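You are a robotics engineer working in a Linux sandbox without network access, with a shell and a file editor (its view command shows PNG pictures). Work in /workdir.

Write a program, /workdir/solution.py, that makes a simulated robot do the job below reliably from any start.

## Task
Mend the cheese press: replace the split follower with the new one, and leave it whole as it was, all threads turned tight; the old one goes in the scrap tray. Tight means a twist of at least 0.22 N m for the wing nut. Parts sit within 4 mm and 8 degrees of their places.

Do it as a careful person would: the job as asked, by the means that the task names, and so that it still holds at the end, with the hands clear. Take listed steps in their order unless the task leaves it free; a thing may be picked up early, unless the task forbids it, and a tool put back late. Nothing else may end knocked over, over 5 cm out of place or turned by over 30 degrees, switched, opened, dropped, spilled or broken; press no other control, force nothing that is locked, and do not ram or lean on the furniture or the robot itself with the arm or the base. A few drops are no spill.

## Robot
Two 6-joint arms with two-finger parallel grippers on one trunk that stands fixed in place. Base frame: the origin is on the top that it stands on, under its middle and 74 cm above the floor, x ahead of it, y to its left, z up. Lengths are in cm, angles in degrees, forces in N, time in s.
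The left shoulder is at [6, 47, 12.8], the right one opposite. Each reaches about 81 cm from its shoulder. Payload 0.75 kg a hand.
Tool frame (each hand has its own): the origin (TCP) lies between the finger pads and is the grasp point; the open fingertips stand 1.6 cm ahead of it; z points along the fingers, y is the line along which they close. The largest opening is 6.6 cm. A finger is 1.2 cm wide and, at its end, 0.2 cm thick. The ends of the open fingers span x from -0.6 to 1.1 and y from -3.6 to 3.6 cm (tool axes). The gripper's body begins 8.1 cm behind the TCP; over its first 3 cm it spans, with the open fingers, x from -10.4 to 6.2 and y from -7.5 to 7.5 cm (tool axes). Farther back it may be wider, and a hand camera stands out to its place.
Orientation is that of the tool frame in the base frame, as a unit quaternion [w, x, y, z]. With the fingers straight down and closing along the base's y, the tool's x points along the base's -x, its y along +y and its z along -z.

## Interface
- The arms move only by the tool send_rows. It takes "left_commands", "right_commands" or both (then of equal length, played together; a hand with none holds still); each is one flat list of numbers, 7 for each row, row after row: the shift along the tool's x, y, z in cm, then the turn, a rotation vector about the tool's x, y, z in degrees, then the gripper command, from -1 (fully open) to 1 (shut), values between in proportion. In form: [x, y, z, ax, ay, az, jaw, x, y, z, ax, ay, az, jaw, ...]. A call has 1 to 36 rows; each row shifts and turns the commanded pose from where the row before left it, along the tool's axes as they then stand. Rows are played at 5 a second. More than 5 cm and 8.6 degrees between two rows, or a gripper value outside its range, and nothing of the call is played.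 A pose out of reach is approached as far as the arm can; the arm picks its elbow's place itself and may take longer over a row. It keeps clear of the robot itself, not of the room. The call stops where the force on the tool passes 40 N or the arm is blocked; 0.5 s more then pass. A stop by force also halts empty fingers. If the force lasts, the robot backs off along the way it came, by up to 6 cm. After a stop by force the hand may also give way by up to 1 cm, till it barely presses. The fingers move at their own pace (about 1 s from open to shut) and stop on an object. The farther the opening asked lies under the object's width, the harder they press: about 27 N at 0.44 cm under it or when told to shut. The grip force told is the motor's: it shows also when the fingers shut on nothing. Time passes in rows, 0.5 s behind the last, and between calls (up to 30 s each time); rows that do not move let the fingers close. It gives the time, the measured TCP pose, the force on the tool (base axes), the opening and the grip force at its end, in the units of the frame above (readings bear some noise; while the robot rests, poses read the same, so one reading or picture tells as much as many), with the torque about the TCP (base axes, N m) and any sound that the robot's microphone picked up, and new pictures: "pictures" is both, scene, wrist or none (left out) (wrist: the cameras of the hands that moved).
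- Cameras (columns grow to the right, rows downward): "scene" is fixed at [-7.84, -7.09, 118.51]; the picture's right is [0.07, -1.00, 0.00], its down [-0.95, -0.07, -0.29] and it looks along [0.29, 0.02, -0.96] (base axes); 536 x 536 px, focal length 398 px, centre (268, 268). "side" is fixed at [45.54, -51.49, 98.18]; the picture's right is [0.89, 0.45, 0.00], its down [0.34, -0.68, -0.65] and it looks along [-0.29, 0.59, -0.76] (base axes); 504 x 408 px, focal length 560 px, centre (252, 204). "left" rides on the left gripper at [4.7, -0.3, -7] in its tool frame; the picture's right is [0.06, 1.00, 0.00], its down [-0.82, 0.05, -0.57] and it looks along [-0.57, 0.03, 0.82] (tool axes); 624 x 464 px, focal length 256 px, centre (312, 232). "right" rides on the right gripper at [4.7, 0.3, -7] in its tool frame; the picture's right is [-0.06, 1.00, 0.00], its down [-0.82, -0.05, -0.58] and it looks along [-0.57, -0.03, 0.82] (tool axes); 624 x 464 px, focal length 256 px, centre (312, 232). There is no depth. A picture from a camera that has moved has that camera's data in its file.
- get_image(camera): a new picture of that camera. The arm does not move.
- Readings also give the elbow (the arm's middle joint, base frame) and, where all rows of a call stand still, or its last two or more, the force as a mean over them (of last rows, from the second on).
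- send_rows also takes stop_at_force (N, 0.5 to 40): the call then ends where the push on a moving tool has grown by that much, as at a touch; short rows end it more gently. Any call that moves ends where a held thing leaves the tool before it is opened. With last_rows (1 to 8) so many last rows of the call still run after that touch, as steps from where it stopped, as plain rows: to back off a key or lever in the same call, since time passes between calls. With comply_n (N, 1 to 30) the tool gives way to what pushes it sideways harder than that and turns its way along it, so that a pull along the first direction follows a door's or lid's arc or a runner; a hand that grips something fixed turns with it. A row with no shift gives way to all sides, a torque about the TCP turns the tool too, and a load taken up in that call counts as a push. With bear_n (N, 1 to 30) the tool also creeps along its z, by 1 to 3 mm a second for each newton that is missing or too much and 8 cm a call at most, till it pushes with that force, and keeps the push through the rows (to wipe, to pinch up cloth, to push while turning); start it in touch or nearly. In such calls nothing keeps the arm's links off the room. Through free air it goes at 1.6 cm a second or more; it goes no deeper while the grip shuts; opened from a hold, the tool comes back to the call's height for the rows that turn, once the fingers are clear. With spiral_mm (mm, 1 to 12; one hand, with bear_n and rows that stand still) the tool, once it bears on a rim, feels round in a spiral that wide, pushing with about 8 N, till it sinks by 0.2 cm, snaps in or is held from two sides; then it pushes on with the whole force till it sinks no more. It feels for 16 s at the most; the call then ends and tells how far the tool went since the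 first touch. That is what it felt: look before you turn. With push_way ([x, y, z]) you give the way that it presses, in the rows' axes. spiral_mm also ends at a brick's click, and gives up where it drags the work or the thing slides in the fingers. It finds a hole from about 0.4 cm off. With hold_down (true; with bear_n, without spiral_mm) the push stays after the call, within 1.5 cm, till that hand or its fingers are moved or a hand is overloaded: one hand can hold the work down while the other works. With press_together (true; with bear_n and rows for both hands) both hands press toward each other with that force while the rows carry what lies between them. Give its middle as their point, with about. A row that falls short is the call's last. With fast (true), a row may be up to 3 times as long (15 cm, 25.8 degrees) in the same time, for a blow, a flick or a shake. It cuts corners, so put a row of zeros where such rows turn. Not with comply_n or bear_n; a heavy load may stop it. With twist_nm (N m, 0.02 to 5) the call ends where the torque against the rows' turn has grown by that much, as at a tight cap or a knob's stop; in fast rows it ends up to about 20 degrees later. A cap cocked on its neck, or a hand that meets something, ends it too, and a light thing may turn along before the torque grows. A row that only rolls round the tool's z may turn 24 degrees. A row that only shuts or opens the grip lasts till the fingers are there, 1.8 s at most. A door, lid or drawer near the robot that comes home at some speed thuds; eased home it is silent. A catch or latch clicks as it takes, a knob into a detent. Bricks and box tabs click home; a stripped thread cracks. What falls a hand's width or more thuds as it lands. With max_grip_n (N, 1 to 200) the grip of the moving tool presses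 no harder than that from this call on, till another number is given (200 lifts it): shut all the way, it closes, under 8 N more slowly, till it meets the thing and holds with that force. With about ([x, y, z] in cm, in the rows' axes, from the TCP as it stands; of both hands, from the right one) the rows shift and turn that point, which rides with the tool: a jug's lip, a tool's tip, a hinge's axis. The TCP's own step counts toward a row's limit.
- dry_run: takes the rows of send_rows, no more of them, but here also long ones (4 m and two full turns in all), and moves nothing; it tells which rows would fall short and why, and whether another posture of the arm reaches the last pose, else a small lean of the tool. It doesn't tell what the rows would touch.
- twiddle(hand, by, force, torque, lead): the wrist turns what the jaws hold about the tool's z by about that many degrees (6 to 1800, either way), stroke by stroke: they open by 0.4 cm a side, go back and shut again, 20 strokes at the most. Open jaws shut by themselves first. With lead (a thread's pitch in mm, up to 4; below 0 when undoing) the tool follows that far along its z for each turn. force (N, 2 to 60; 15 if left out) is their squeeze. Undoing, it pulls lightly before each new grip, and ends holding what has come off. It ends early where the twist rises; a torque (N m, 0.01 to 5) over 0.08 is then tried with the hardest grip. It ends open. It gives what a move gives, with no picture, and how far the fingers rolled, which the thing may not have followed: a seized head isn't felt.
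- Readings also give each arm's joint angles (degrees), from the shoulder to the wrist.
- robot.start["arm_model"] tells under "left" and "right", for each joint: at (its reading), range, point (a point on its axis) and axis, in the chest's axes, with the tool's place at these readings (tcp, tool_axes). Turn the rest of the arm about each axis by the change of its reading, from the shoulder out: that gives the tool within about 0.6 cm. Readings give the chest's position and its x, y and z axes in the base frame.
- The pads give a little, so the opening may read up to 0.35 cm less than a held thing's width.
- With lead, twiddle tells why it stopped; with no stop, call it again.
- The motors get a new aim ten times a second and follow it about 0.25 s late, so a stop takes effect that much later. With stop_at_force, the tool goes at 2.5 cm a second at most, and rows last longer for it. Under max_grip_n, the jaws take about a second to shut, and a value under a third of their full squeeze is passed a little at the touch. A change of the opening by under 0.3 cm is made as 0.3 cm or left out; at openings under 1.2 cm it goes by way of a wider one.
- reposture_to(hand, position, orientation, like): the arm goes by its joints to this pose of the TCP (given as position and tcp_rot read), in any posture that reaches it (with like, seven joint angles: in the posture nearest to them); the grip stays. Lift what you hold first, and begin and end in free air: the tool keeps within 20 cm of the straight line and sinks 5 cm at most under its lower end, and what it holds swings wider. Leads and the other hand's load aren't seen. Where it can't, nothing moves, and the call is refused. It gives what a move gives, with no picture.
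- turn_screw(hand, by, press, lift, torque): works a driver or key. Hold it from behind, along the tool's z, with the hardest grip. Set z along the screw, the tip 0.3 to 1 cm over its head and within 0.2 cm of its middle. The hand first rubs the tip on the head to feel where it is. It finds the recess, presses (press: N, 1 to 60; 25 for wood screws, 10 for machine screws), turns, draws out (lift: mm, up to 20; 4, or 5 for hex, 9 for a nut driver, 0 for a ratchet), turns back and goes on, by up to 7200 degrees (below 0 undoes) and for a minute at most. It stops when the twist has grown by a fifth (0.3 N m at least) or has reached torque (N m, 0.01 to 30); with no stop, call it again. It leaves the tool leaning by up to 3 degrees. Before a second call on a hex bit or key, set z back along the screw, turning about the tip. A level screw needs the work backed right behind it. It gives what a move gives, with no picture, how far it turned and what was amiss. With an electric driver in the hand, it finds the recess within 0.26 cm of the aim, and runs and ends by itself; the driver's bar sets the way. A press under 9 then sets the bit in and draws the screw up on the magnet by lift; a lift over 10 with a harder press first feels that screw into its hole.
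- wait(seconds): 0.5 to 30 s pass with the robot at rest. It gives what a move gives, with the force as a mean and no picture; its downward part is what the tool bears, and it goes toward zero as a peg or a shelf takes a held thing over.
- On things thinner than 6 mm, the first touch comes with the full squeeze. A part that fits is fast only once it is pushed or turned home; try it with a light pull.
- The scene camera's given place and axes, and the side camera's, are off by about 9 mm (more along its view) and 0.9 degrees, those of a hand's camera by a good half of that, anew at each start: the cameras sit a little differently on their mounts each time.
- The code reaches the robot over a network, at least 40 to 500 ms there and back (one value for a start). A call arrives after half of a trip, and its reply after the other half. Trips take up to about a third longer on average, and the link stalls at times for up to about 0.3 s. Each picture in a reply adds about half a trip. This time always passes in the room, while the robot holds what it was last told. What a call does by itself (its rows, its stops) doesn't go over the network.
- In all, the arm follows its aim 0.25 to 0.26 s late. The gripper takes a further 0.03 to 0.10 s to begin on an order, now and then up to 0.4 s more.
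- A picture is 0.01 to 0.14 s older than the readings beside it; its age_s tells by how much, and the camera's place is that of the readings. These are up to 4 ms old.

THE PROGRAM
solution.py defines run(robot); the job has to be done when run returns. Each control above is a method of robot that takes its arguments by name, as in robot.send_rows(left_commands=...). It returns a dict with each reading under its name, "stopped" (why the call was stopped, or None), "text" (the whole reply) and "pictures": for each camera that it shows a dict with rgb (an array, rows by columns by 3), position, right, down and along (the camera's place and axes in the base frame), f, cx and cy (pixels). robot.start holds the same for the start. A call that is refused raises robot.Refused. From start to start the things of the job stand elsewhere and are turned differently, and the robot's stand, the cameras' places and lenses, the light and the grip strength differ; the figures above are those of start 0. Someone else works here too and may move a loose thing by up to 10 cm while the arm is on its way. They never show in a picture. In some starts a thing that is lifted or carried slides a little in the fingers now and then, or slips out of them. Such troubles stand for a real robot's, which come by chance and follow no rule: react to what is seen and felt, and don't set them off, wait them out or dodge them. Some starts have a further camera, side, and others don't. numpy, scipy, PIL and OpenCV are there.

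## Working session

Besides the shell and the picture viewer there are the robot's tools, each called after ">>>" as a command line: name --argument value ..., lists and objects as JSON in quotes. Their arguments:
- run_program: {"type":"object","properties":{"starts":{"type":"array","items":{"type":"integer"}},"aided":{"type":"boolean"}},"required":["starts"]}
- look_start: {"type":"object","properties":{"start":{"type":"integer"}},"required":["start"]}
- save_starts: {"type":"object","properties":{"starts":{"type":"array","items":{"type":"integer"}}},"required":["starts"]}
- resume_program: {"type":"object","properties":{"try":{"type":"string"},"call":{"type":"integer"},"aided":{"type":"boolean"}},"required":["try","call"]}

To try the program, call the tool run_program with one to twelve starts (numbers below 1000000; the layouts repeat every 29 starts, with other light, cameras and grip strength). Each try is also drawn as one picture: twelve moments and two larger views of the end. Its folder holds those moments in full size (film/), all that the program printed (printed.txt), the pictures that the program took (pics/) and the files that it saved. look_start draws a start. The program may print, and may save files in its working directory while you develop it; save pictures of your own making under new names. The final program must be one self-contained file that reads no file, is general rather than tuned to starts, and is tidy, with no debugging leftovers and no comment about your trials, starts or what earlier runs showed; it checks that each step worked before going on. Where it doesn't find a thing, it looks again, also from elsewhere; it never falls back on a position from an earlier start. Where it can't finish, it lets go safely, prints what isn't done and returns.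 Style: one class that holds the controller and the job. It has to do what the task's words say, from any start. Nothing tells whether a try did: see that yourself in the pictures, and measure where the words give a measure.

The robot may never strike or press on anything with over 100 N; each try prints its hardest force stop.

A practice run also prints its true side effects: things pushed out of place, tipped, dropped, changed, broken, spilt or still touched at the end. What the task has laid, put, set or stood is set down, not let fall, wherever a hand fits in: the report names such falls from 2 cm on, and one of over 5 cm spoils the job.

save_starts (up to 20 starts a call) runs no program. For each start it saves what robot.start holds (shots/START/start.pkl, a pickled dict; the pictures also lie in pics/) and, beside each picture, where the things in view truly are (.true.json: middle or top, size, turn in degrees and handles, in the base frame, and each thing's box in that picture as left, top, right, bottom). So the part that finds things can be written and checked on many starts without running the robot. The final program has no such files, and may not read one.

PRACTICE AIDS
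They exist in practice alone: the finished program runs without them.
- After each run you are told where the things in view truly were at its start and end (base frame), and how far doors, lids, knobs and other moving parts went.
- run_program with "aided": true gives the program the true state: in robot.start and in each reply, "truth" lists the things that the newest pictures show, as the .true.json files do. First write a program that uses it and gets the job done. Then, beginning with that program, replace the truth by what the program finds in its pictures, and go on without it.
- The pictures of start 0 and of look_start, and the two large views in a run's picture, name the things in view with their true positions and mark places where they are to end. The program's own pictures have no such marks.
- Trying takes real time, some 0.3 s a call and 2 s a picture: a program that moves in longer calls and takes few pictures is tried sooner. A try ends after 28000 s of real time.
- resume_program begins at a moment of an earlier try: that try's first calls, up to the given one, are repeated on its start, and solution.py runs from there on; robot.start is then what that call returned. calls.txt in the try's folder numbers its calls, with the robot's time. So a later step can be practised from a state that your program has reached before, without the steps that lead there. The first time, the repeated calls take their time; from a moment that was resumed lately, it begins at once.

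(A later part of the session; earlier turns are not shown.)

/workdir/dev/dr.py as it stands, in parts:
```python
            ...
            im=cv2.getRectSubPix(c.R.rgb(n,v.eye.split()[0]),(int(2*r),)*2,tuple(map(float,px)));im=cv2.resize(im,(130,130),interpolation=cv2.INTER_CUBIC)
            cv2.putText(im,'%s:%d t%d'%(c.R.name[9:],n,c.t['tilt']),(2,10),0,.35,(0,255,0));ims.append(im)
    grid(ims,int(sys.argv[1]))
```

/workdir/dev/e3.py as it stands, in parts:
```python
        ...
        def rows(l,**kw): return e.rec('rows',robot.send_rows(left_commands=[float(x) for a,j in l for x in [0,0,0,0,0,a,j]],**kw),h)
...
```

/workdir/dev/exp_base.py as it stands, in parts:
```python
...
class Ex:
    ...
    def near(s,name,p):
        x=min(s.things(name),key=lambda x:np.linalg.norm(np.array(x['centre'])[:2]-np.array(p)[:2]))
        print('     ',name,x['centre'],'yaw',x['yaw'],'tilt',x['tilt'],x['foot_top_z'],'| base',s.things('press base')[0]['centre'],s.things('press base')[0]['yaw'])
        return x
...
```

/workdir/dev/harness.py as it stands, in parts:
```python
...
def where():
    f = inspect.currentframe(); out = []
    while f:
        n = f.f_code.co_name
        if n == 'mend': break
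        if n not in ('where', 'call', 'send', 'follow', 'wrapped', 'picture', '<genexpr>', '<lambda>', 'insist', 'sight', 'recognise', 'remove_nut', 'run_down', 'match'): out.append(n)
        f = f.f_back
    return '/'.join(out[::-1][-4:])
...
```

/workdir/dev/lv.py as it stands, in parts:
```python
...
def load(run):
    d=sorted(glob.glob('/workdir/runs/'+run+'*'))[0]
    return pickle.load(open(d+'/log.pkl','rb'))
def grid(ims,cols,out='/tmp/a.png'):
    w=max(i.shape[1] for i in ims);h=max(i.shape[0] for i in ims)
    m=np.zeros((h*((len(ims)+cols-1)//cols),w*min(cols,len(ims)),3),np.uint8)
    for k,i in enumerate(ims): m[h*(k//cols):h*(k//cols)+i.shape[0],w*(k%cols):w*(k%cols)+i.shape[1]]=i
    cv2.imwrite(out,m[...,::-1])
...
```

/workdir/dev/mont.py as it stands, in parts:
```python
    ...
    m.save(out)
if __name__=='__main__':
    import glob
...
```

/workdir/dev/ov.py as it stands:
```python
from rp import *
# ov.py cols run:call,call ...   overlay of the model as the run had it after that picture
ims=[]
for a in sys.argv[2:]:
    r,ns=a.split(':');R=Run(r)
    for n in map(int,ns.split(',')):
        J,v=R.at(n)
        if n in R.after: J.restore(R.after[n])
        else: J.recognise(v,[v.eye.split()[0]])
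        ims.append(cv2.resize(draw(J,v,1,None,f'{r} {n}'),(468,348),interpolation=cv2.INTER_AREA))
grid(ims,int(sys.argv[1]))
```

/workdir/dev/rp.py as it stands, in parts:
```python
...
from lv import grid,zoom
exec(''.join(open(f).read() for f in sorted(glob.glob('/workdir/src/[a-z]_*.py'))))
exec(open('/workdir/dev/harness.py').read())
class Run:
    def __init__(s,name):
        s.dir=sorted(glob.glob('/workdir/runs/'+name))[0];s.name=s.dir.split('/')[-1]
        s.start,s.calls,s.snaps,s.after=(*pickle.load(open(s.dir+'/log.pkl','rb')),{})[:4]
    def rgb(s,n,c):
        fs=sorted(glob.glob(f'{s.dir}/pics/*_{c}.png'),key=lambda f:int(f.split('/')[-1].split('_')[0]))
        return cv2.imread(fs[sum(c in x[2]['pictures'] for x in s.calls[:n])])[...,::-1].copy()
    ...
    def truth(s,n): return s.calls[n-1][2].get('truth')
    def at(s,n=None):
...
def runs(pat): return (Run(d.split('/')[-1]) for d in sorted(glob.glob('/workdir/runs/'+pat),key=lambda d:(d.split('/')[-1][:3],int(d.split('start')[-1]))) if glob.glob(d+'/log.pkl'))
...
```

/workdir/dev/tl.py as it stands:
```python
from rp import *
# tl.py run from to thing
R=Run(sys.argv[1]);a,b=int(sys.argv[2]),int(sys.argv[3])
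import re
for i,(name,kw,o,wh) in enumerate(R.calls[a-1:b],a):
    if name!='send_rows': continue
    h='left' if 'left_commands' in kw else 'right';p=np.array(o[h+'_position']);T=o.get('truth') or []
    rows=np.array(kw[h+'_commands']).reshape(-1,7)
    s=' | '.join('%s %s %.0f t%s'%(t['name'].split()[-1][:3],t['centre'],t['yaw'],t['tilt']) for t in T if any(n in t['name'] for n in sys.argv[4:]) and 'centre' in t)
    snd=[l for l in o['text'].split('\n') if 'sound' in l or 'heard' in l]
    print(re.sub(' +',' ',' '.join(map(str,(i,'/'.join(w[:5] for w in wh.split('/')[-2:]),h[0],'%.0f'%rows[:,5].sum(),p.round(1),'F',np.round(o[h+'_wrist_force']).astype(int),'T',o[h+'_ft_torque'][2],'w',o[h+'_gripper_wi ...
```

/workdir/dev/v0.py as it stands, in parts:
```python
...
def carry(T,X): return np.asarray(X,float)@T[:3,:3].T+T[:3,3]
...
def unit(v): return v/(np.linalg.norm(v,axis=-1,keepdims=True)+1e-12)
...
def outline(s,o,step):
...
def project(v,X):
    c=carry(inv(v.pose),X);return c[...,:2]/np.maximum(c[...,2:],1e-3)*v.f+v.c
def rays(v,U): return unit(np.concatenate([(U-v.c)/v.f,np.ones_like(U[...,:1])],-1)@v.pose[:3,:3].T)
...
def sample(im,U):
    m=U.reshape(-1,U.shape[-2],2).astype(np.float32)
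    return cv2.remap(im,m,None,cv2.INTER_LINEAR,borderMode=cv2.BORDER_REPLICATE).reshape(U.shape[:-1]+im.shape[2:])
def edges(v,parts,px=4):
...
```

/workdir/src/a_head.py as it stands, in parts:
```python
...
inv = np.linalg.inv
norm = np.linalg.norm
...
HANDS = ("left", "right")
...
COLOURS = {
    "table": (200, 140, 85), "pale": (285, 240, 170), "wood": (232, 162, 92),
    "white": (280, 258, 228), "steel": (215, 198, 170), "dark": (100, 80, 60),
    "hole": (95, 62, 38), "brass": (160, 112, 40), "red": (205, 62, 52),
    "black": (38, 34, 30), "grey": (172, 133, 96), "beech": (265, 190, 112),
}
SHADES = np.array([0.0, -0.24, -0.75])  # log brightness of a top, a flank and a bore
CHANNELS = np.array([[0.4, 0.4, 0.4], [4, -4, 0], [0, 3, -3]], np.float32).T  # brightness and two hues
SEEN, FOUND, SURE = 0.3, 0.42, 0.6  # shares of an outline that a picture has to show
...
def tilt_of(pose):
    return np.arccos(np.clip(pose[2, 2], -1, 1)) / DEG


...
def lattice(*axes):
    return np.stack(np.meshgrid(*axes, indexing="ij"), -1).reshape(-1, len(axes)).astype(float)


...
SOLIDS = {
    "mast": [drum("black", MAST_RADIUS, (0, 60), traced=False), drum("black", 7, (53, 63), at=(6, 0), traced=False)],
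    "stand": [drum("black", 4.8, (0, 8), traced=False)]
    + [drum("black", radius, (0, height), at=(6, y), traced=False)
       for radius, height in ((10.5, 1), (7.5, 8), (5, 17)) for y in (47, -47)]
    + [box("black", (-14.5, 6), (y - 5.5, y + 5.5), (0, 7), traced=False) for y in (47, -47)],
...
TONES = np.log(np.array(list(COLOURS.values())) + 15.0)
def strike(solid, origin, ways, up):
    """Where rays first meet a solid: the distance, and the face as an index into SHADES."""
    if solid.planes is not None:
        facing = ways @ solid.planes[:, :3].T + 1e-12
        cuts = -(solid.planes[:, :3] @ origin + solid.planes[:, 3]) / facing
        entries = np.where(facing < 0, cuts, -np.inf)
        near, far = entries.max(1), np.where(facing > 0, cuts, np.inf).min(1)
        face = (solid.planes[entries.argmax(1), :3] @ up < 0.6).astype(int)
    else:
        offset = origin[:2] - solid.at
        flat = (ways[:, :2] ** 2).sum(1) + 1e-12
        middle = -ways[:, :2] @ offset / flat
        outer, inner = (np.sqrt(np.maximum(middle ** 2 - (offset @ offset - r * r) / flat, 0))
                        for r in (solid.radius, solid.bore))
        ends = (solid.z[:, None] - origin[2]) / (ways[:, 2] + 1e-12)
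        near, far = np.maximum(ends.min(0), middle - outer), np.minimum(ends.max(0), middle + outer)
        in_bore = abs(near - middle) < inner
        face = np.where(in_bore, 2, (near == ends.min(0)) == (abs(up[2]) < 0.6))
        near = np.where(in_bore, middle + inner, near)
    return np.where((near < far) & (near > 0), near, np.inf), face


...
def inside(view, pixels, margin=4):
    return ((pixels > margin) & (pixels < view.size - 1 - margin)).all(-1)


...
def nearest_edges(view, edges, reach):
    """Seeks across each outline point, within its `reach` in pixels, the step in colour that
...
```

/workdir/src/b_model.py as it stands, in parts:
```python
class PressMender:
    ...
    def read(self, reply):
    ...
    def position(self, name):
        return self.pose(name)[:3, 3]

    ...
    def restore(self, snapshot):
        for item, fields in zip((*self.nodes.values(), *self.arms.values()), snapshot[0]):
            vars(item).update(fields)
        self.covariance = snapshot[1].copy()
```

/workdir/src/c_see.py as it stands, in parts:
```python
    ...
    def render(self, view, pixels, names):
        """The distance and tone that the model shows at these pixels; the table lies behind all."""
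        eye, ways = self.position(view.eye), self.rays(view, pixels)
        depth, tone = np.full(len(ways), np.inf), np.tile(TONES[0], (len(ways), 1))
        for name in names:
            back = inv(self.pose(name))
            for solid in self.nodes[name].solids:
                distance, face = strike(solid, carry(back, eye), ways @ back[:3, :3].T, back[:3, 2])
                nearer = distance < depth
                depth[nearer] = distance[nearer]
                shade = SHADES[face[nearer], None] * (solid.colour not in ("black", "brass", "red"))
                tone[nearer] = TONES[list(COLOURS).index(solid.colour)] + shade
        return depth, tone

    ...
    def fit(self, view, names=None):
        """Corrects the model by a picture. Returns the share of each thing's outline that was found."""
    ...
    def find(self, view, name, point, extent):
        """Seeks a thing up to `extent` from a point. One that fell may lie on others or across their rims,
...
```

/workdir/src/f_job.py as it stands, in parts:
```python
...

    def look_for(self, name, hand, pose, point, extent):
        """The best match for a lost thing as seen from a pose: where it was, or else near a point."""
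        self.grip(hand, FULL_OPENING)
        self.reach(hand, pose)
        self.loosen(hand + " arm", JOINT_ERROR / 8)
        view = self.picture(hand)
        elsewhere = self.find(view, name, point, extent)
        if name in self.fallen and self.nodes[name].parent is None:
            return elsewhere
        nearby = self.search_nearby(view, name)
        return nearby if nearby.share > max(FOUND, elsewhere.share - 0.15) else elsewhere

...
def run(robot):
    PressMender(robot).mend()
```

```bash
cd /workdir/dev; export OMP_NUM_THREADS=1; python3 ov.py 3 037_start1054:413,421 037_start1056:242,250 037_start1046:583,587 037_start1047:349 037_start1049:329,345 037_start1052:352,368 037_start1043:426
```

```text
(no output)
```

View /tmp/a.png

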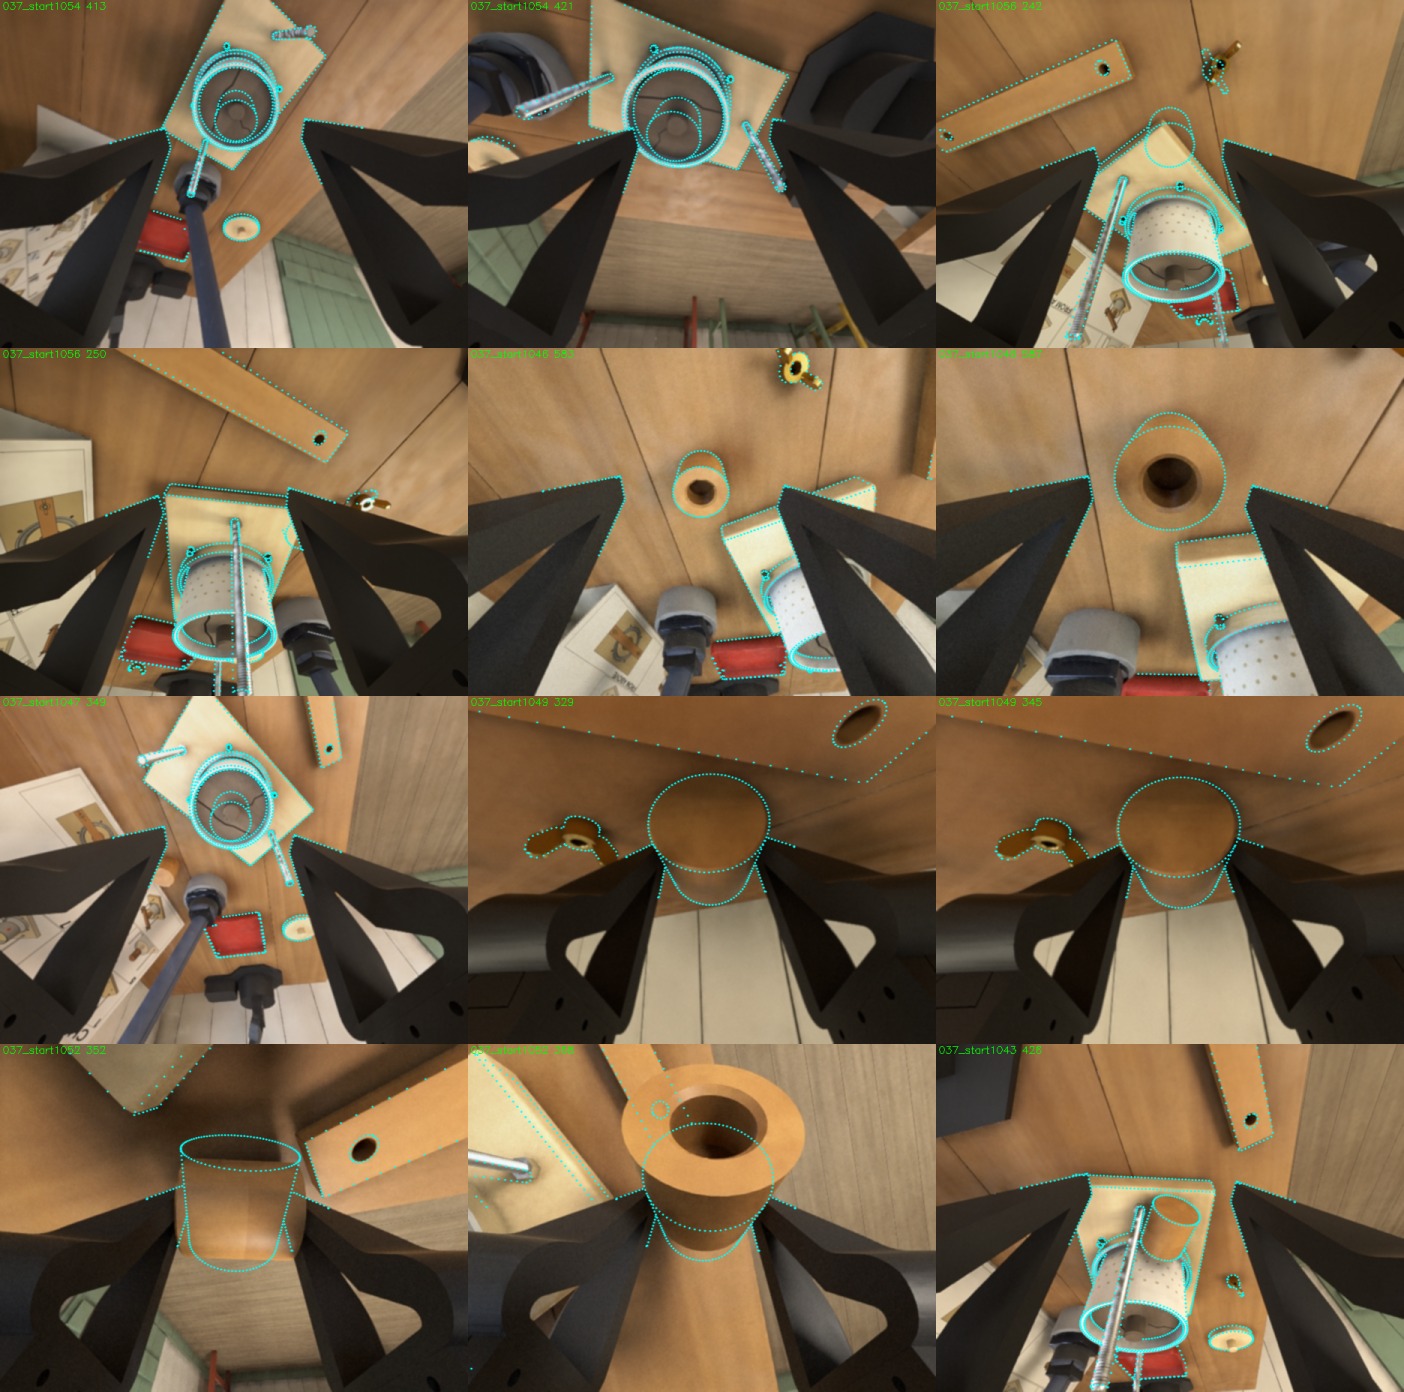

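```bash
cd /workdir/dev; export OMP_NUM_THREADS=1; python3 tl.py 037_start1043 425 435 'pusher block' | cut -c1-230; python3 tl.py 037_start1051 311 326 'pusher block' | cut -c1-200; python3 tl.py 037_start1044 318 334 'pusher block' | cut -c1-200; python3 tl.py 037_start1052 406 414 'pusher block' | cut -c1-200;  python3 ov.py 3 037_start1051:314,316 037_start1044:327,331 037_start1052:410 037_start1043:424 2>&1 | tail -1; python3 - <<'E'
from rp import *
for r,a,b in (('1051',311,326),('1044',318,336),('1052',406,414),('1043',414,435)):
    R=Run('037_start'+r);print(r,[s[0] for s in R.snaps if a<=s[0]<=b])
E
```

```text
425 trave/dropp l 60 [24.8 32.1 14.6] F [1 0 2] T 0.0 w 6.59 | blo [23.5 24.5 5.4] 148 t90 
427 trave/dropp l -166 [23.8 24.9 20. ] F [-6 4 -3] T 0.16 w 6.58 | blo [23.5 24.5 5.4] 148 t90 stopped in row 32 (left hand): the force on the tool passed its limit at 40 N (the reading
428 move/dropp l -0 [23.8 24.9 23.9] F [-3 1 -4] T 0.12 w 6.59 | blo [23.5 24.5 5.4] 148 t90 
429 trave/dropp l 0 [24.2 24.9 20. ] F [-2 3 0] T 0.11 w 6.59 | blo [23.5 24.5 5.4] 148 t90 stopped in row 6 (left hand): the force on the tool passed its limit at 50 N (the readings
430 move/dropp l -0 [24.2 24.8 23.8] F [2 0 -2] T -0.03 w 6.59 | blo [23.5 24.5 5.4] 148 t90 
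431 trave/dropp l 181 [23.5 24.2 20.4] F [-6 3 -3] T 0.14 w 6.58 | blo [23.5 24.5 5.4] 148 t90 stopped in row 32 (left hand): the force on the tool passed its limit at 40 N (the reading
432 move/dropp l -0 [23.6 24.2 24.1] F [1 0 -4] T 0.09 w 6.59 | blo [23.5 24.5 5.4] 148 t90 
433 trave/dropp l -180 [23.9 24.7 20. ] F [-6 3 -3] T 0.2 w 6.58 | blo [23.5 24.5 5.4] 148 t90 stopped in row 31 (left hand): the force on the tool passed its limit at 40 N (the reading
434 move/dropp l -0 [23.8 24.6 23.9] F [-5 2 -6] T 0.1 w 6.59 | blo [23.5 24.5 5.4] 148 t90 
435 trave/dropp l 180 [23.8 24.1 20.4] F [-2 2 -2] T 0.14 w 6.58 | blo [23.5 24.5 5.4] 148 t90 stopped in row 31 (left hand): the force on the tool passed its limit at 55 N (the reading
311 trave/dropp l 0 [23.9 53.4 14.5] F [4 3 4] T -0.02 w 6.54 | blo [24.5 55.1 2.4] 90 t90 
313 trave/dropp l 30 [24. 55.1 10.3] F [0 -3 0] T 0.11 w 6.54 | blo [24.5 55.1 2.4] 90 t90 
315 move/dropp l 1 [24.1 55.2 7.5] F [0 0 -1] T 0.08 w 6.54 | blo [24.5 55.1 2.4] 90 t90 
317 move/dropp l 0 [24. 55.1 4.7] F [-1 -1 3] T -0.08 w 6.54 | blo [24.5 55.1 2.4] 90 t90 
318 move/dropp l 0 [24. 55.1 4.7] F [0 0 2] T -0.02 w 6.54 | blo [24.5 55.1 2.4] 90 t90 
319 move/dropp l 0 [24. 55.1 4.7] F [0 0 2] T -0.02 w 6.54 | blo [24.5 55.1 2.4] 90 t90 
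320 move/dropp l 0 [24. 55.1 4.7] F [1 0 1] T -0.04 w 6.54 | blo [24.5 55.1 2.4] 90 t90 
321 move/dropp l 0 [24. 55.1 4.7] F [0 0 2] T -0.04 w 6.54 | blo [24.5 55.1 2.4] 90 t90 
322 move/dropp l 0 [24. 55.1 4.7] F [0 -1 2] T -0.01 w 6.54 | blo [24.5 55.1 2.4] 90 t90 
323 move/dropp l 0 [24. 55.1 4.7] F [0 0 1] T -0.01 w 6.54 | blo [24.5 55.1 2.4] 90 t90 
324 move/dropp l 0 [24. 55.1 4.7] F [1 0 1] T -0.02 w 6.54 | blo [24.5 55.1 2.4] 90 t90 
325 move/dropp l 0 [24. 55.1 4.7] F [1 -2 1] T -0.07 w 6.54 | blo [24.5 55.1 2.4] 90 t90 
326 move/dropp l -0 [23.9 55. 8.5] F [-2 -1 -2] T -0.02 w 6.54 | blo [24.5 55.1 2.4] 90 t90 
318 grip/dropp l 0 [29. 14.5 3.5] F [2 -1 0] T -0.03 w 4.71 | blo [28.8 14.1 2.4] -3 t90 
320 move/dropp l 0 [28.8 14.6 5.3] F [1 0 -2] T -0.2 w 4.71 | blo [28.6 14.2 4.2] -3 t90 
321 trave/dropp l -91 [26.4 54.4 7.5] F [0 0 -1] T -0.06 w 4.71 | blo [25.5 54.6 6.8] 116 t153 
323 move/dropp l 0 [26.3 54.4 6.6] F [1 0 1] T -0.05 w 4.71 | blo [25.5 54.7 5.9] 115 t152 
324 move/dropp l -0 [26.4 54.5 5.6] F [-6 -2 -2] T -0.01 w 4.71 | blo [25.6 54.7 4.9] 115 t152 
325 move/dropp l -0 [26.5 54.5 4.9] F [2 1 1] T 0.02 w 4.71 | blo [25.7 54.7 4.2] 115 t152 
326 move/dropp l 0 [26.5 54.5 4. ] F [-5 -2 2] T 0.05 w 4.71 | blo [25.7 54.8 3.3] 115 t152 
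328 grip/dropp l 0 [26.5 54.5 4. ] F [-3 -2 1] T -0.07 w 6.6 | 
329 move/dropp l 0 [26.6 54.6 7.9] F [4 2 -3] T 0.01 w 6.6 | 
330 trave/dropp l -30 [23.6 52.7 14.3] F [2 0 1] T -0.05 w 6.6 | 
332 trave/dropp l 15 [25. 53.2 14.4] F [4 -1 0] T 0.02 w 6.6 | 
334 trave/dropp l -45 [26.6 51. 14.4] F [0 0 0] T 0.01 w 6.6 | 
407 trave/dropp l 60 [28.1 16.6 10. ] F [-2 6 -2] T -0.21 w 6.55 | blo [28.5 17.9 2.5] -39 t180 
409 move/dropp l 0 [28. 16.7 7.3] F [-1 1 0] T 0.06 w 6.55 | blo [28.5 17.9 2.5] -39 t180 
411 move/dropp l 0 [28. 16.8 3.5] F [0 -4 8] T 0.11 w 6.58 | blo [28.5 17.9 2.5] -39 t180 
412 move/dropp l -0 [28. 16.8 3.5] F [-2 2 10] T -0.1 w 6.58 | blo [28.5 17.9 2.5] -39 t180 
413 move/dropp l -1 [28. 16.8 3.5] F [2 -6 15] T 0.12 w 6.6 | blo [28.5 17.9 2.5] -39 t180 
414 move/dropp l -0 [27.9 17. 6.6] F [0 0 -4] T -0.11 w 6.55 | blo [28.5 17.9 2.5] -39 t180 
1051 [312, 314, 316]
1044 [319, 322, 327, 331, 333, 335]
1052 [406, 408, 410]
1043 [418, 420, 422, 424, 426]
```

```bash
cd /workdir/dev; export OMP_NUM_THREADS=1; cat > bd.py <<'E'
"""data set: pictures taken in search of a fallen block"""
from rp import *
def build(pat):
    out=[]
    for R in runs(pat):
        off=np.zeros(3)
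        for s in R.snaps:
            n=s[0]
            if not s[1] or s[1]=='scene' or not s[2].endswith('look_for'): continue
            T=R.truth(n) or [];J,v=R.at(n)
            b=[t for t in T if t['name']=='press base']
            if b: off=(J.position('base')-b[0]['centre'])*(1,1,0)
            t=[t for t in T if t['name']=='pusher block'];t=t[0] if t else None
            if t and t['centre'][2]>0:
                p=t['centre']+off;px=J.project(v,p[None]);eye=J.position(v.eye)
                names=[k for k in J.nodes if k!='block']
                ring=px+lattice((-1,0,1),(-1,0,1))*1.6*v.focal/norm(p-eye)
                vis=(inside(v,ring)&(J.render(v,ring,names)[0]>norm(p-eye)-2.5)).mean()
                out.append(SimpleNamespace(run=R.name,n=n,p=p,tilt=t['tilt'],vis=vis,dist=norm(p-eye),yaw=t['yaw']))
            else: out.append(SimpleNamespace(run=R.name,n=n,p=None,tilt=None,vis=0,dist=0))
    return out
if __name__=='__main__':
    D=build(sys.argv[1]);pickle.dump(D,open('/workdir/dev/bd.pkl','wb'));P=[d for d in D if d.vis>.8 and d.dist<50 and d.p[2]<8]
    print(len(D),len(P));ims=[];R=None
    for d in P:
        if not R or R.name!=d.run: R=Run(d.run)
        J,v=R.at(d.n);px=J.project(v,d.p);r=5.5*v.focal/d.dist
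        im=cv2.resize(cv2.getRectSubPix(R.rgb(d.n,v.eye.split()[0]),(int(2*r),)*2,tuple(map(float,px))),(104,104),interpolation=cv2.INTER_CUBIC)
        cv2.putText(im,'%s:%d t%d'%(d.run[11:],d.n,d.tilt),(2,10),0,.35,(0,255,0));ims.append(im)
    grid(ims[:182],14)
E
time python3 bd.py '037*'
```

```text
600 186
real	0m19.235s
user	0m18.374s
sys	0m0.664s
```

View /tmp/a.png

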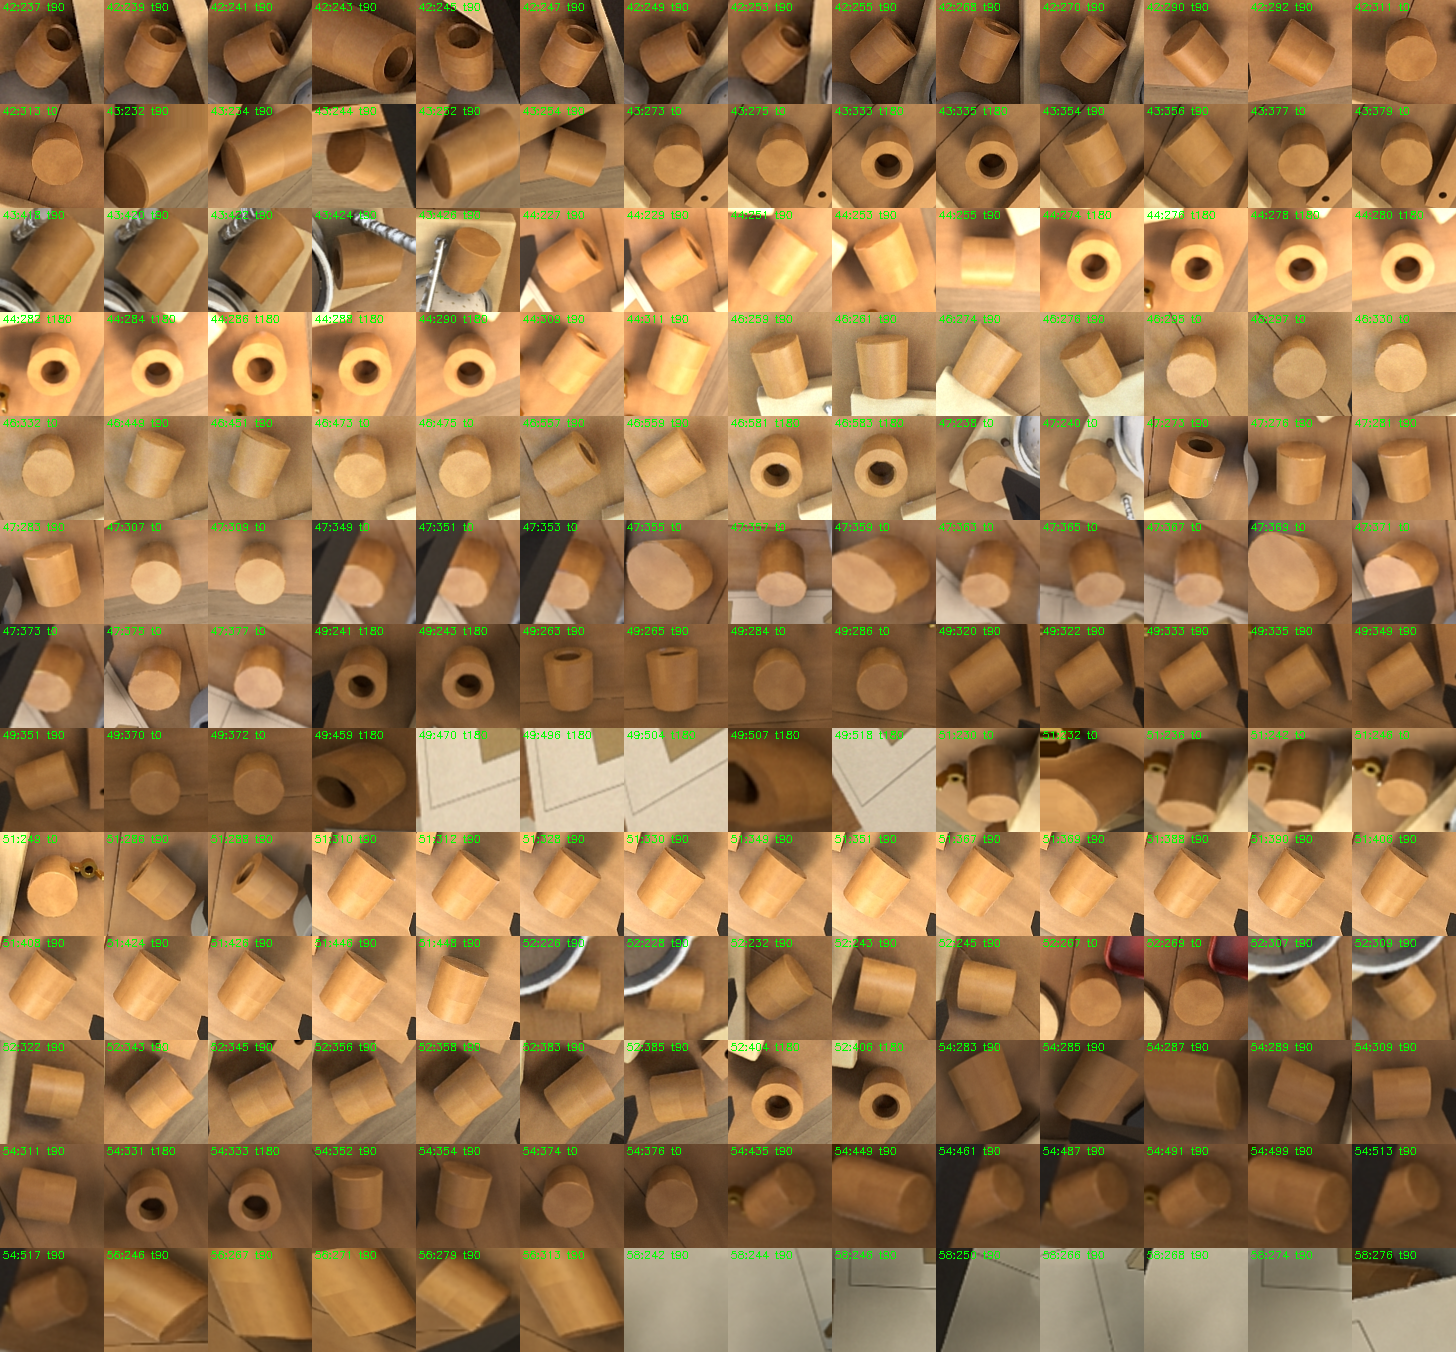

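```bash
cd /workdir/dev; export OMP_NUM_THREADS=1; cat > q.py <<'E'
from rp import *
D=[d for d in pickle.load(open('bd.pkl','rb')) if d.vis>.9 and d.dist<32 and d.p[2]<3]
R=None;rows=defaultdict(list)
for d in D:
    if not R or R.name!=d.run: R=Run(d.run)
    # model after the search, as the next picture has it
    nxt=[s for s in R.snaps if s[0]>d.n]
    if not nxt or 'take' not in nxt[0][2]: continue
    J,v=R.at(d.n);here={h:J.arms[h].angles for h in HANDS};J.restore(nxt[0][3])
    for h in HANDS: J.arms[h].angles=here[h]
    if abs(tilt_of(J.pose('block'))-d.tilt)>20: continue
    s=J.fit(v)['block'];e=J.edges(v,['block']);loc=carry(inv(J.pose('block')),e.point)
    # all outline points, even those with no step
    pose=J.pose('block');eye=J.position(v.eye);p,t=outline(SOLIDS['block'][0],carry(inv(pose),eye),3/v.focal);P=carry(pose,p);T=t@pose[:3,:3].T
    px=J.project(v,P);nm=unit(J.project(v,P+.01*T)-px)@[[0,1],[-1,0]]
    vis=J.render(v,px,list(J.nodes))[0]>norm(P-eye,axis=1)-.01
    others=[k for k in J.nodes if k!='block']
    sides=[]
    for sd in (1,-1):
        q=px+sd*1.5*nm;ways=J.rays(v,q);dist=J.render(v,q,['block'])[0];hit=carry(inv(pose),eye+ways*np.minimum(dist,99)[:,None])
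        kind=np.where(np.isinf(dist),np.where(np.isinf(J.render(v,q,others)[0]),'table','x'),np.where(abs(norm(hit[:,:2],axis=1)-2.42)<1e-3,'curved','end'))
        nz=(unit(hit*(1,1,0))@pose[:3,:3].T)[:,2];kind=np.where(kind=='curved',np.where(nz>.6,'curvedUp',np.where(nz>.2,'curvedMid','curvedLow')),kind)
        sides.append((kind,sample(v.tones,(px+sd*2.5*nm)[None])[0]))
    loc=defaultdict(list)
    for i in np.flatnonzero(vis):
        a,b=sides[0][0][i],sides[1][0][i];st=(sides[0][1][i]-sides[1][1][i])@CHANNELS
        if a>b: a,b,st=b,a,-st
        if 'x' not in (a,b) and a!=b: loc[d.tilt==90,str(a),str(b)].append(st)
    for k,x in loc.items():
        if len(x)>4: rows[k].append(np.r_[np.mean(x,0),np.std(x,0)])
for k in sorted(rows): x=np.array(rows[k]);print(k,len(x),'mean',x[:,:3].mean(0),'sd between',x[:,:3].std(0),'within',x[:,3:].mean(0))
print('model top',(TONES[2]-TONES[0])@CHANNELS,'flank',(TONES[2]-.24-TONES[0])@CHANNELS)
E
time python3 q.py
```

```text
(False, 'curvedLow', 'end') 17 mean [-0.37  0.27  0.2 ] sd between [0.12 0.15 0.13] within [0.11 0.12 0.16]
(False, 'curvedLow', 'table') 17 mean [0.06 0.21 0.37] sd between [0.12 0.07 0.09] within [0.25 0.14 0.13]
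(False, 'end', 'table') 17 mean [ 0.37 -0.02  0.14] sd between [0.17 0.11 0.08] within [0.23 0.1  0.1 ]
(True, 'curvedLow', 'table') 24 mean [0.19 0.25 0.44] sd between [0.25 0.18 0.19] within [0.19 0.08 0.1 ]
(True, 'curvedMid', 'end') 20 mean [ 0.15 -0.04  0.02] sd between [0.17 0.11 0.16] within [0.11 0.09 0.12]
(True, 'curvedMid', 'table') 31 mean [0.14 0.18 0.4 ] sd between [0.32 0.19 0.19] within [0.16 0.1  0.11]
(True, 'curvedUp', 'end') 27 mean [ 0.31 -0.15 -0.06] sd between [0.18 0.17 0.15] within [0.11 0.09 0.12]
(True, 'curvedUp', 'table') 33 mean [0.19 0.07 0.25] sd between [0.17 0.15 0.12] within [0.16 0.14 0.16]
(True, 'end', 'table') 28 mean [0.07 0.19 0.3 ] sd between [0.18 0.1  0.1 ] within [0.18 0.1  0.13]
model top [0.14 0.02 0.2 ] flank [-0.15  0.02  0.2 ]
real	0m12.796s
user	0m12.589s
sys	0m0.187s
```

```bash
cd /workdir/dev; export OMP_NUM_THREADS=1; cat > tn.py <<'E'
from rp import *
import multiprocessing as mp
cv2.setNumThreads(1)
N=list(COLOURS);T0,S0=TONES.copy(),SHADES.copy()
def one(name):
    global TONES,SHADES
    R=Run(name);rows=defaultdict(list)
    for s in R.snaps[::2]:
        if s[0] not in R.after or s[1]=='scene' or s[2].endswith('look_for'): continue
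        J,v=R.at(s[0]);J.restore(R.after[s[0]])
        names=[k for k in SOLIDS if k not in('mast','stand')]
        TONES,SHADES=T0,S0;e=J.edges(v,names,spacing=6)
        if not len(e.pixel): continue
        d,w=nearest_edges(v,e,np.full(len(e.pixel),3.))
        TONES=np.repeat(np.arange(len(N))[:,None]*3.,3,1);SHADES=np.arange(3.)
        ids=[[J.render(v,e.pixel+sd*g*e.normal,list(J.nodes))[1][:,0].astype(int) for g in(1.5,3.5)] for sd in(1,-1)]
        st=(sample(v.tones,(e.pixel+2.5*e.normal)[None])[0]-sample(v.tones,(e.pixel-2.5*e.normal)[None])[0])@CHANNELS
        loc=defaultdict(list)
        for i in range(len(st)):
            own=e.owner==e.owner[i]
            if ids[0][0][i]!=ids[0][1][i] or ids[1][0][i]!=ids[1][1][i] or ((w>0)&(abs(d)<1.5))[own].mean()<.5: continue
            a,b,x=ids[0][0][i],ids[1][0][i],st[i]
            if a<b: a,b,x=b,a,-x
            if a!=b: loc[a,b].append(x)
        for k,x in loc.items():
            if len(x)>4: rows[k].append(np.median(x,0))
    TONES,SHADES=T0,S0
    return dict(rows)
if __name__=='__main__':
    with mp.Pool(2) as p: res=p.map(one,[d.split('/')[-1] for d in sorted(glob.glob('/workdir/runs/'+sys.argv[1]))])
    rows=defaultdict(list)
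    for r in res:
        for k,x in r.items(): rows[k]+=x
    nm=lambda i:N[i//3]+'.'+'tfb'[i%3];tone=lambda i:T0[i//3]+S0[i%3]
    for (a,b),x in sorted(rows.items()):
        if len(x)>14 and 'black' not in nm(a)+nm(b): print('%-9s-%-9s %4d'%(nm(a),nm(b),len(x)),np.median(x,0),'sd',np.std(x,0),'model',(tone(a)-tone(b))@CHANNELS)
E
time python3 tn.py '037*'
```

```text
pale.b   -pale.t     263 [0.77 0.37 0.6 ] sd [0.36 0.6  0.37] model [-0.9  0.   0. ]
pale.b   -pale.f     342 [ 0.63 -0.1  -0.02] sd [0.29 0.18 0.15] model [-0.61  0.    0.  ]
real	0m16.093s
user	0m30.411s
sys	0m0.686s
```

```bash
cd /workdir/dev; export OMP_NUM_THREADS=1; sed -i 's/^from rp import \*/from rp import *\nimport rp/; /global TONES,SHADES/d; s/TONES,SHADES=T0,S0/rp.TONES,rp.SHADES=T0,S0/; s/^        TONES=np.repeat/        rp.TONES=np.repeat/; s/;SHADES=np.arange/;rp.SHADES=np.arange/' tn.py; sed -i 's/ids=\[\[J.render(v,e.pixel+sd\*g\*e.normal,list(J.nodes))\[1\]\[:,0\].astype(int)/ids=[[J.render(v,e.pixel+sd*g*e.normal,list(J.nodes))[1][:,0].round().astype(int)/' tn.py; time python3 tn.py '037*'
```

```text
pale.t   -table.t    312 [ 0.68 -0.65 -0.34] sd [0.14 0.2  0.17] model [ 0.58 -0.66 -0.35]
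pale.f   -table.t    281 [ 0.2  -0.31 -0.19] sd [0.31 0.18 0.15] model [ 0.29 -0.66 -0.35]
pale.f   -pale.t     249 [-0.45  0.38  0.22] sd [0.27 0.21 0.16] model [-0.29  0.    0.  ]
wood.t   -table.t    201 [-0.06  0.09  0.21] sd [0.28 0.15 0.17] model [0.14 0.02 0.2 ]
wood.t   -pale.t      16 [-0.22  0.47  0.4 ] sd [0.37 0.32 0.36] model [-0.44  0.68  0.55]
wood.t   -pale.f      18 [0.15 0.09 0.07] sd [0.45 0.22 0.24] model [-0.15  0.68  0.55]
wood.f   -table.t    120 [0.01 0.22 0.36] sd [0.2  0.12 0.13] model [-0.15  0.02  0.2 ]
wood.f   -wood.t     207 [-0.13  0.06  0.01] sd [0.21 0.11 0.18] model [-0.29  0.    0.  ]
white.t  -table.t    189 [ 0.6  -0.78 -0.69] sd [0.23 0.25 0.23] model [ 0.71 -1.   -0.97]
white.t  -pale.t     175 [ 0.13 -0.3  -0.52] sd [0.14 0.14 0.15] model [ 0.13 -0.34 -0.61]
white.f  -white.t     90 [0.01 0.09 0.13] sd [0.14 0.13 0.1 ] model [-0.29  0.    0.  ]
white.b  -wood.t      30 [-0.25 -0.79 -0.97] sd [0.23 0.12 0.17] model [-0.33 -1.02 -1.16]
white.b  -white.t    211 [-0.91  0.25  0.2 ] sd [0.37 0.15 0.16] model [-0.9  0.   0. ]
steel.t  -table.t     46 [ 0.27 -0.62 -0.5 ] sd [0.25 0.37 0.29] model [ 0.4  -1.   -0.89]
steel.t  -pale.t     171 [ 0.13 -0.36 -0.52] sd [0.24 0.16 0.12] model [-0.18 -0.34 -0.54]
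steel.t  -white.t     41 [-0.35  0.01  0.04] sd [0.16 0.08 0.08] model [-0.31 -0.    0.07]
steel.f  -table.t     83 [ 0.57 -0.86 -0.89] sd [0.36 0.39 0.3 ] model [ 0.11 -1.   -0.89]
steel.f  -pale.t     150 [-0.11 -0.04 -0.1 ] sd [0.18 0.13 0.22] model [-0.47 -0.34 -0.54]
steel.f  -steel.t     53 [-0.33  0.4   0.66] sd [0.13 0.09 0.11] model [-0.29  0.    0.  ]
steel.b  -steel.t     19 [-0.21 -0.17 -0.21] sd [0.11 0.16 0.13] model [-0.9  0.   0. ]
dark.t   -white.t     15 [-1.1   0.08  0.16] sd [0.51 0.14 0.12] model [-1.27  0.45  0.36]
dark.t   -white.f     96 [-0.84 -0.06 -0.01] sd [0.26 0.11 0.1 ] model [-0.98  0.45  0.36]
dark.t   -steel.t    110 [-0.51 -0.04 -0.02] sd [0.23 0.07 0.08] model [-0.96  0.46  0.29]
hole.t   -pale.t     148 [-0.83  0.43 -0.11] sd [0.18 0.18 0.12] model [-1.38  0.78  0.16]
hole.t   -steel.f     16 [-0.17  0.11 -0.03] sd [0.16 0.23 0.05] model [-0.91  1.12  0.7 ]
hole.f   -pale.t      64 [-1.23  0.68  0.28] sd [0.39 0.2  0.18] model [-1.67  0.78  0.16]
brass.t  -table.t    240 [-0.36  0.19  1.11] sd [0.32 0.33 0.36] model [-0.4  -0.03  1.2 ]
brass.t  -pale.t      19 [-0.61  0.4   1.09] sd [0.27 0.39 0.41] model [-0.98  0.63  1.55]
brass.t  -steel.t     97 [-0.52  0.66  1.62] sd [0.4  0.15 0.22] model [-0.8   0.98  2.09]
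red.t    -table.t    215 [-0.43  1.96 -0.29] sd [0.27 0.3  0.21] model [-0.43  2.89 -0.9 ]
grey.t   -wood.t      92 [-0.42 -0.5  -0.73] sd [0.17 0.12 0.11] model [-0.17 -0.4  -0.65]
grey.t   -wood.f     136 [-0.35 -0.5  -0.66] sd [0.19 0.08 0.11] model [ 0.12 -0.4  -0.65]
grey.t   -white.t     93 [-1.33  0.44  0.31] sd [0.3  0.15 0.09] model [-0.74  0.63  0.51]
grey.t   -white.b    207 [-0.25  0.25  0.17] sd [0.2  0.12 0.13] model [0.16 0.63 0.51]
grey.t   -dark.t      24 [ 0.57  0.05 -0.08] sd [0.29 0.09 0.11] model [0.53 0.17 0.15]
beech.t  -table.t    220 [ 0.21 -0.    0.12] sd [0.17 0.19 0.11] model [ 0.31 -0.06  0.12]
beech.t  -pale.t      92 [-0.4   0.64  0.49] sd [0.14 0.13 0.12] model [-0.27  0.6   0.47]
beech.t  -wood.t      48 [ 0.48 -0.13 -0.06] sd [0.19 0.22 0.16] model [ 0.18 -0.09 -0.07]
beech.t  -white.f     20 [-0.63  0.85  0.83] sd [0.27 0.15 0.14] model [-0.11  0.94  1.09]
beech.t  -steel.f     17 [-0.3   0.93  0.98] sd [0.26 0.18 0.21] model [0.2  0.94 1.01]
beech.t  -hole.t     133 [ 0.9  -0.29 -0.37] sd [0.32 0.21 0.23] model [ 1.11 -0.18  0.32]
beech.t  -brass.t    117 [ 0.37 -0.07 -0.98] sd [0.23 0.3  0.23] model [ 0.71 -0.04 -1.07]
beech.t  -red.t       25 [ 0.59 -2.1   0.62] sd [0.14 0.1  0.09] model [ 0.74 -2.95  1.02]
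beech.t  -grey.t      80 [0.69 0.38 0.59] sd [0.29 0.23 0.18] model [0.35 0.31 0.57]
beech.f  -pale.t      73 [-0.45  0.78  0.65] sd [0.26 0.21 0.19] model [-0.55  0.6   0.47]
beech.f  -wood.t      17 [0.1  0.13 0.3 ] sd [0.73 0.3  0.3 ] model [-0.11 -0.09 -0.07]
beech.f  -beech.t    193 [-0.45  0.27  0.33] sd [0.39 0.29 0.27] model [-0.29  0.    0.  ]
real	0m16.302s
user	0m30.:00s
sys	0m0.652s
```

```bash
cd /workdir/dev; export OMP_NUM_THREADS=1; cat > bt.py <<'E'
"""find the fallen block in the data set"""
from rp import *
import rp,multiprocessing as mp,os
cv2.setNumThreads(1)
exec(os.environ.get('X',''),vars(rp))
D=pickle.load(open('bd.pkl','rb'));P=[];N=[];last=None
for d in D:
    if d.vis>.8 and d.dist<40 and d.p[2]<8 and d.p[0]<50:
        key=(d.run,round(d.dist),*d.p.round())
        if key!=last: P.append(d)
        last=key
N=[d for d in D if d.p is None or d.dist>45][::6]
cache={}
def one(d):
    if d.run not in cache: cache.clear();cache[d.run]=Run(d.run)
    R=cache[d.run];J,v=R.at(d.n);J.fallen={'block'};J.lost={'block'};pos=d.vis>.8 and d.dist<40
    if pos: p=d.p+(3,4,0)
    else:
        eye=J.position(v.eye);w=J.rays(v,np.array([[312,150.]]))[0];p=eye-w*eye[2]/w[2]
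    s,_,m=J.find(v,'block',p,13);J.restore(m);c=carry(J.pose('block'),(0,0,2.5))
    return d.run[11:],d.n,s,norm((c-d.p)[:2]) if d.p is not None else 99,d.tilt,tilt_of(J.pose('block')),d.dist,J.pose('block')
if __name__=='__main__':
    with mp.Pool(2) as p: A=p.map(one,P,4);B=p.map(one,N,4)
    pickle.dump((A,B),open('/tmp/bt%s.pkl'%sys.argv[1],'wb'))
    near=[a for a in A if a[3]<2.2];ok=[a for a in near if abs(a[4]-a[5])<30]
    print('n',len(A),'near',len(near),'class ok',len(ok),'ok>FOUND',sum(a[2]>FOUND for a in ok),'ok>SURE',sum(a[2]>SURE for a in ok),'shares',np.percentile([a[2] for a in ok],[10,25,50,75]))
    print('bad',*['%s:%d s%.2f d%.0f t%d/%d'%a[:6] for a in A if not any(a is o for o in ok)],sep=' | ')
    f=np.array([b[2] for b in B if b[3]>3]);print('neg',len(f),np.percentile(f,[50,75,90,100]),'>SEEN',(f>SEEN).sum(),'>FOUND',(f>FOUND).sum())
E
time timeout 560 python3 bt.py 0
```

```text
n 99 near 93 class ok 80 ok>FOUND 79 ok>SURE 48 shares [0.49 0.56 0.66 0.75]
bad | 42:243 s0.56 d3 t90/0 | 42:255 s0.48 d1 t90/0 | 42:268 s0.57 d1 t90/0 | 43:232 s0.35 d7 t90/89 | 43:234 s0.42 d4 t90/89 | 43:252 s0.50 d1 t90/0 | 43:418 s0.35 d7 t90/0 | 43:422 s0.27 d7 t90/0 | 43:424 s0.39 d10 t90/0 | 43:426 s0.31 d0 t90/0 | 44:274 s0.33 d1 t180/0 | 46:583 s0.88 d0 t180/0 | 47:355 s0.44 d0 t0/89 | 47:357 s0.53 d0 t0/89 | 47:359 s0.55 d0 t0/89 | 47:369 s0.50 d1 t0/89 | 47:371 s0.48 d1 t0/90 | 47:375 s0.52 d0 t0/90 | 47:377 s0.49 d0 t0/89
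neg 54 [0.39 0.42 0.51 0.58] >SEEN 42 >FOUND 16
real	8m9.662s
user	15m40.312s
sys	0m6.652s
```

```bash
cd /workdir/dev; export OMP_NUM_THREADS=1; cp -r ../src ../src_bak_037; python3 - <<'E'
def rep(f,*pairs):
    p='/workdir/src/'+f;s=open(p).read()
    for a,b in pairs:
        assert s.count(a)==1,a;s=s.replace(a,b)
    open(p,'w').write(s)
rep('a_head.py',
('SHADES = np.array([0.0, -0.24, -0.75])  # log brightness of a top, a flank and a bore',
 'SHADES = -np.array([(0, 0, 0), (0.24, 0.31, 0.38), (0.69, 0.75, 0.82)])  # log light on a top, a flank and a bore'),
('"wood": (232, 162, 92)','"wood": (255, 180, 104)'),
('''        in_bore = abs(near - middle) < inner
        face = np.where(in_bore, 2, (near == ends.min(0)) == (abs(up[2]) < 0.6))
''','''        in_bore, flank = abs(near - middle) < inner, unit(offset + near[:, None] * ways[:, :2]) @ up[:2]
        face = np.where(in_bore, 2, np.where(near == ends.min(0), abs(up[2]), flank) < 0.6)
'''))
rep('c_see.py',('SHADES[face[nearer], None] *','SHADES[face[nearer]] *'))
E
time timeout 570 python3 bt.py 1
```

```text
n 99 near 99 class ok 97 ok>FOUND 97 ok>SURE 82 shares [0.56 0.65 0.73 0.83]
bad | 46:583 s0.93 d0 t180/0 | 49:243 s0.96 d0 t180/0
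neg 54 [0.33 0.41 0.5  0.8 ] >SEEN 34 >FOUND 13
real	8m7.076s
user	15m37.764s
sys	0m4.261s
```

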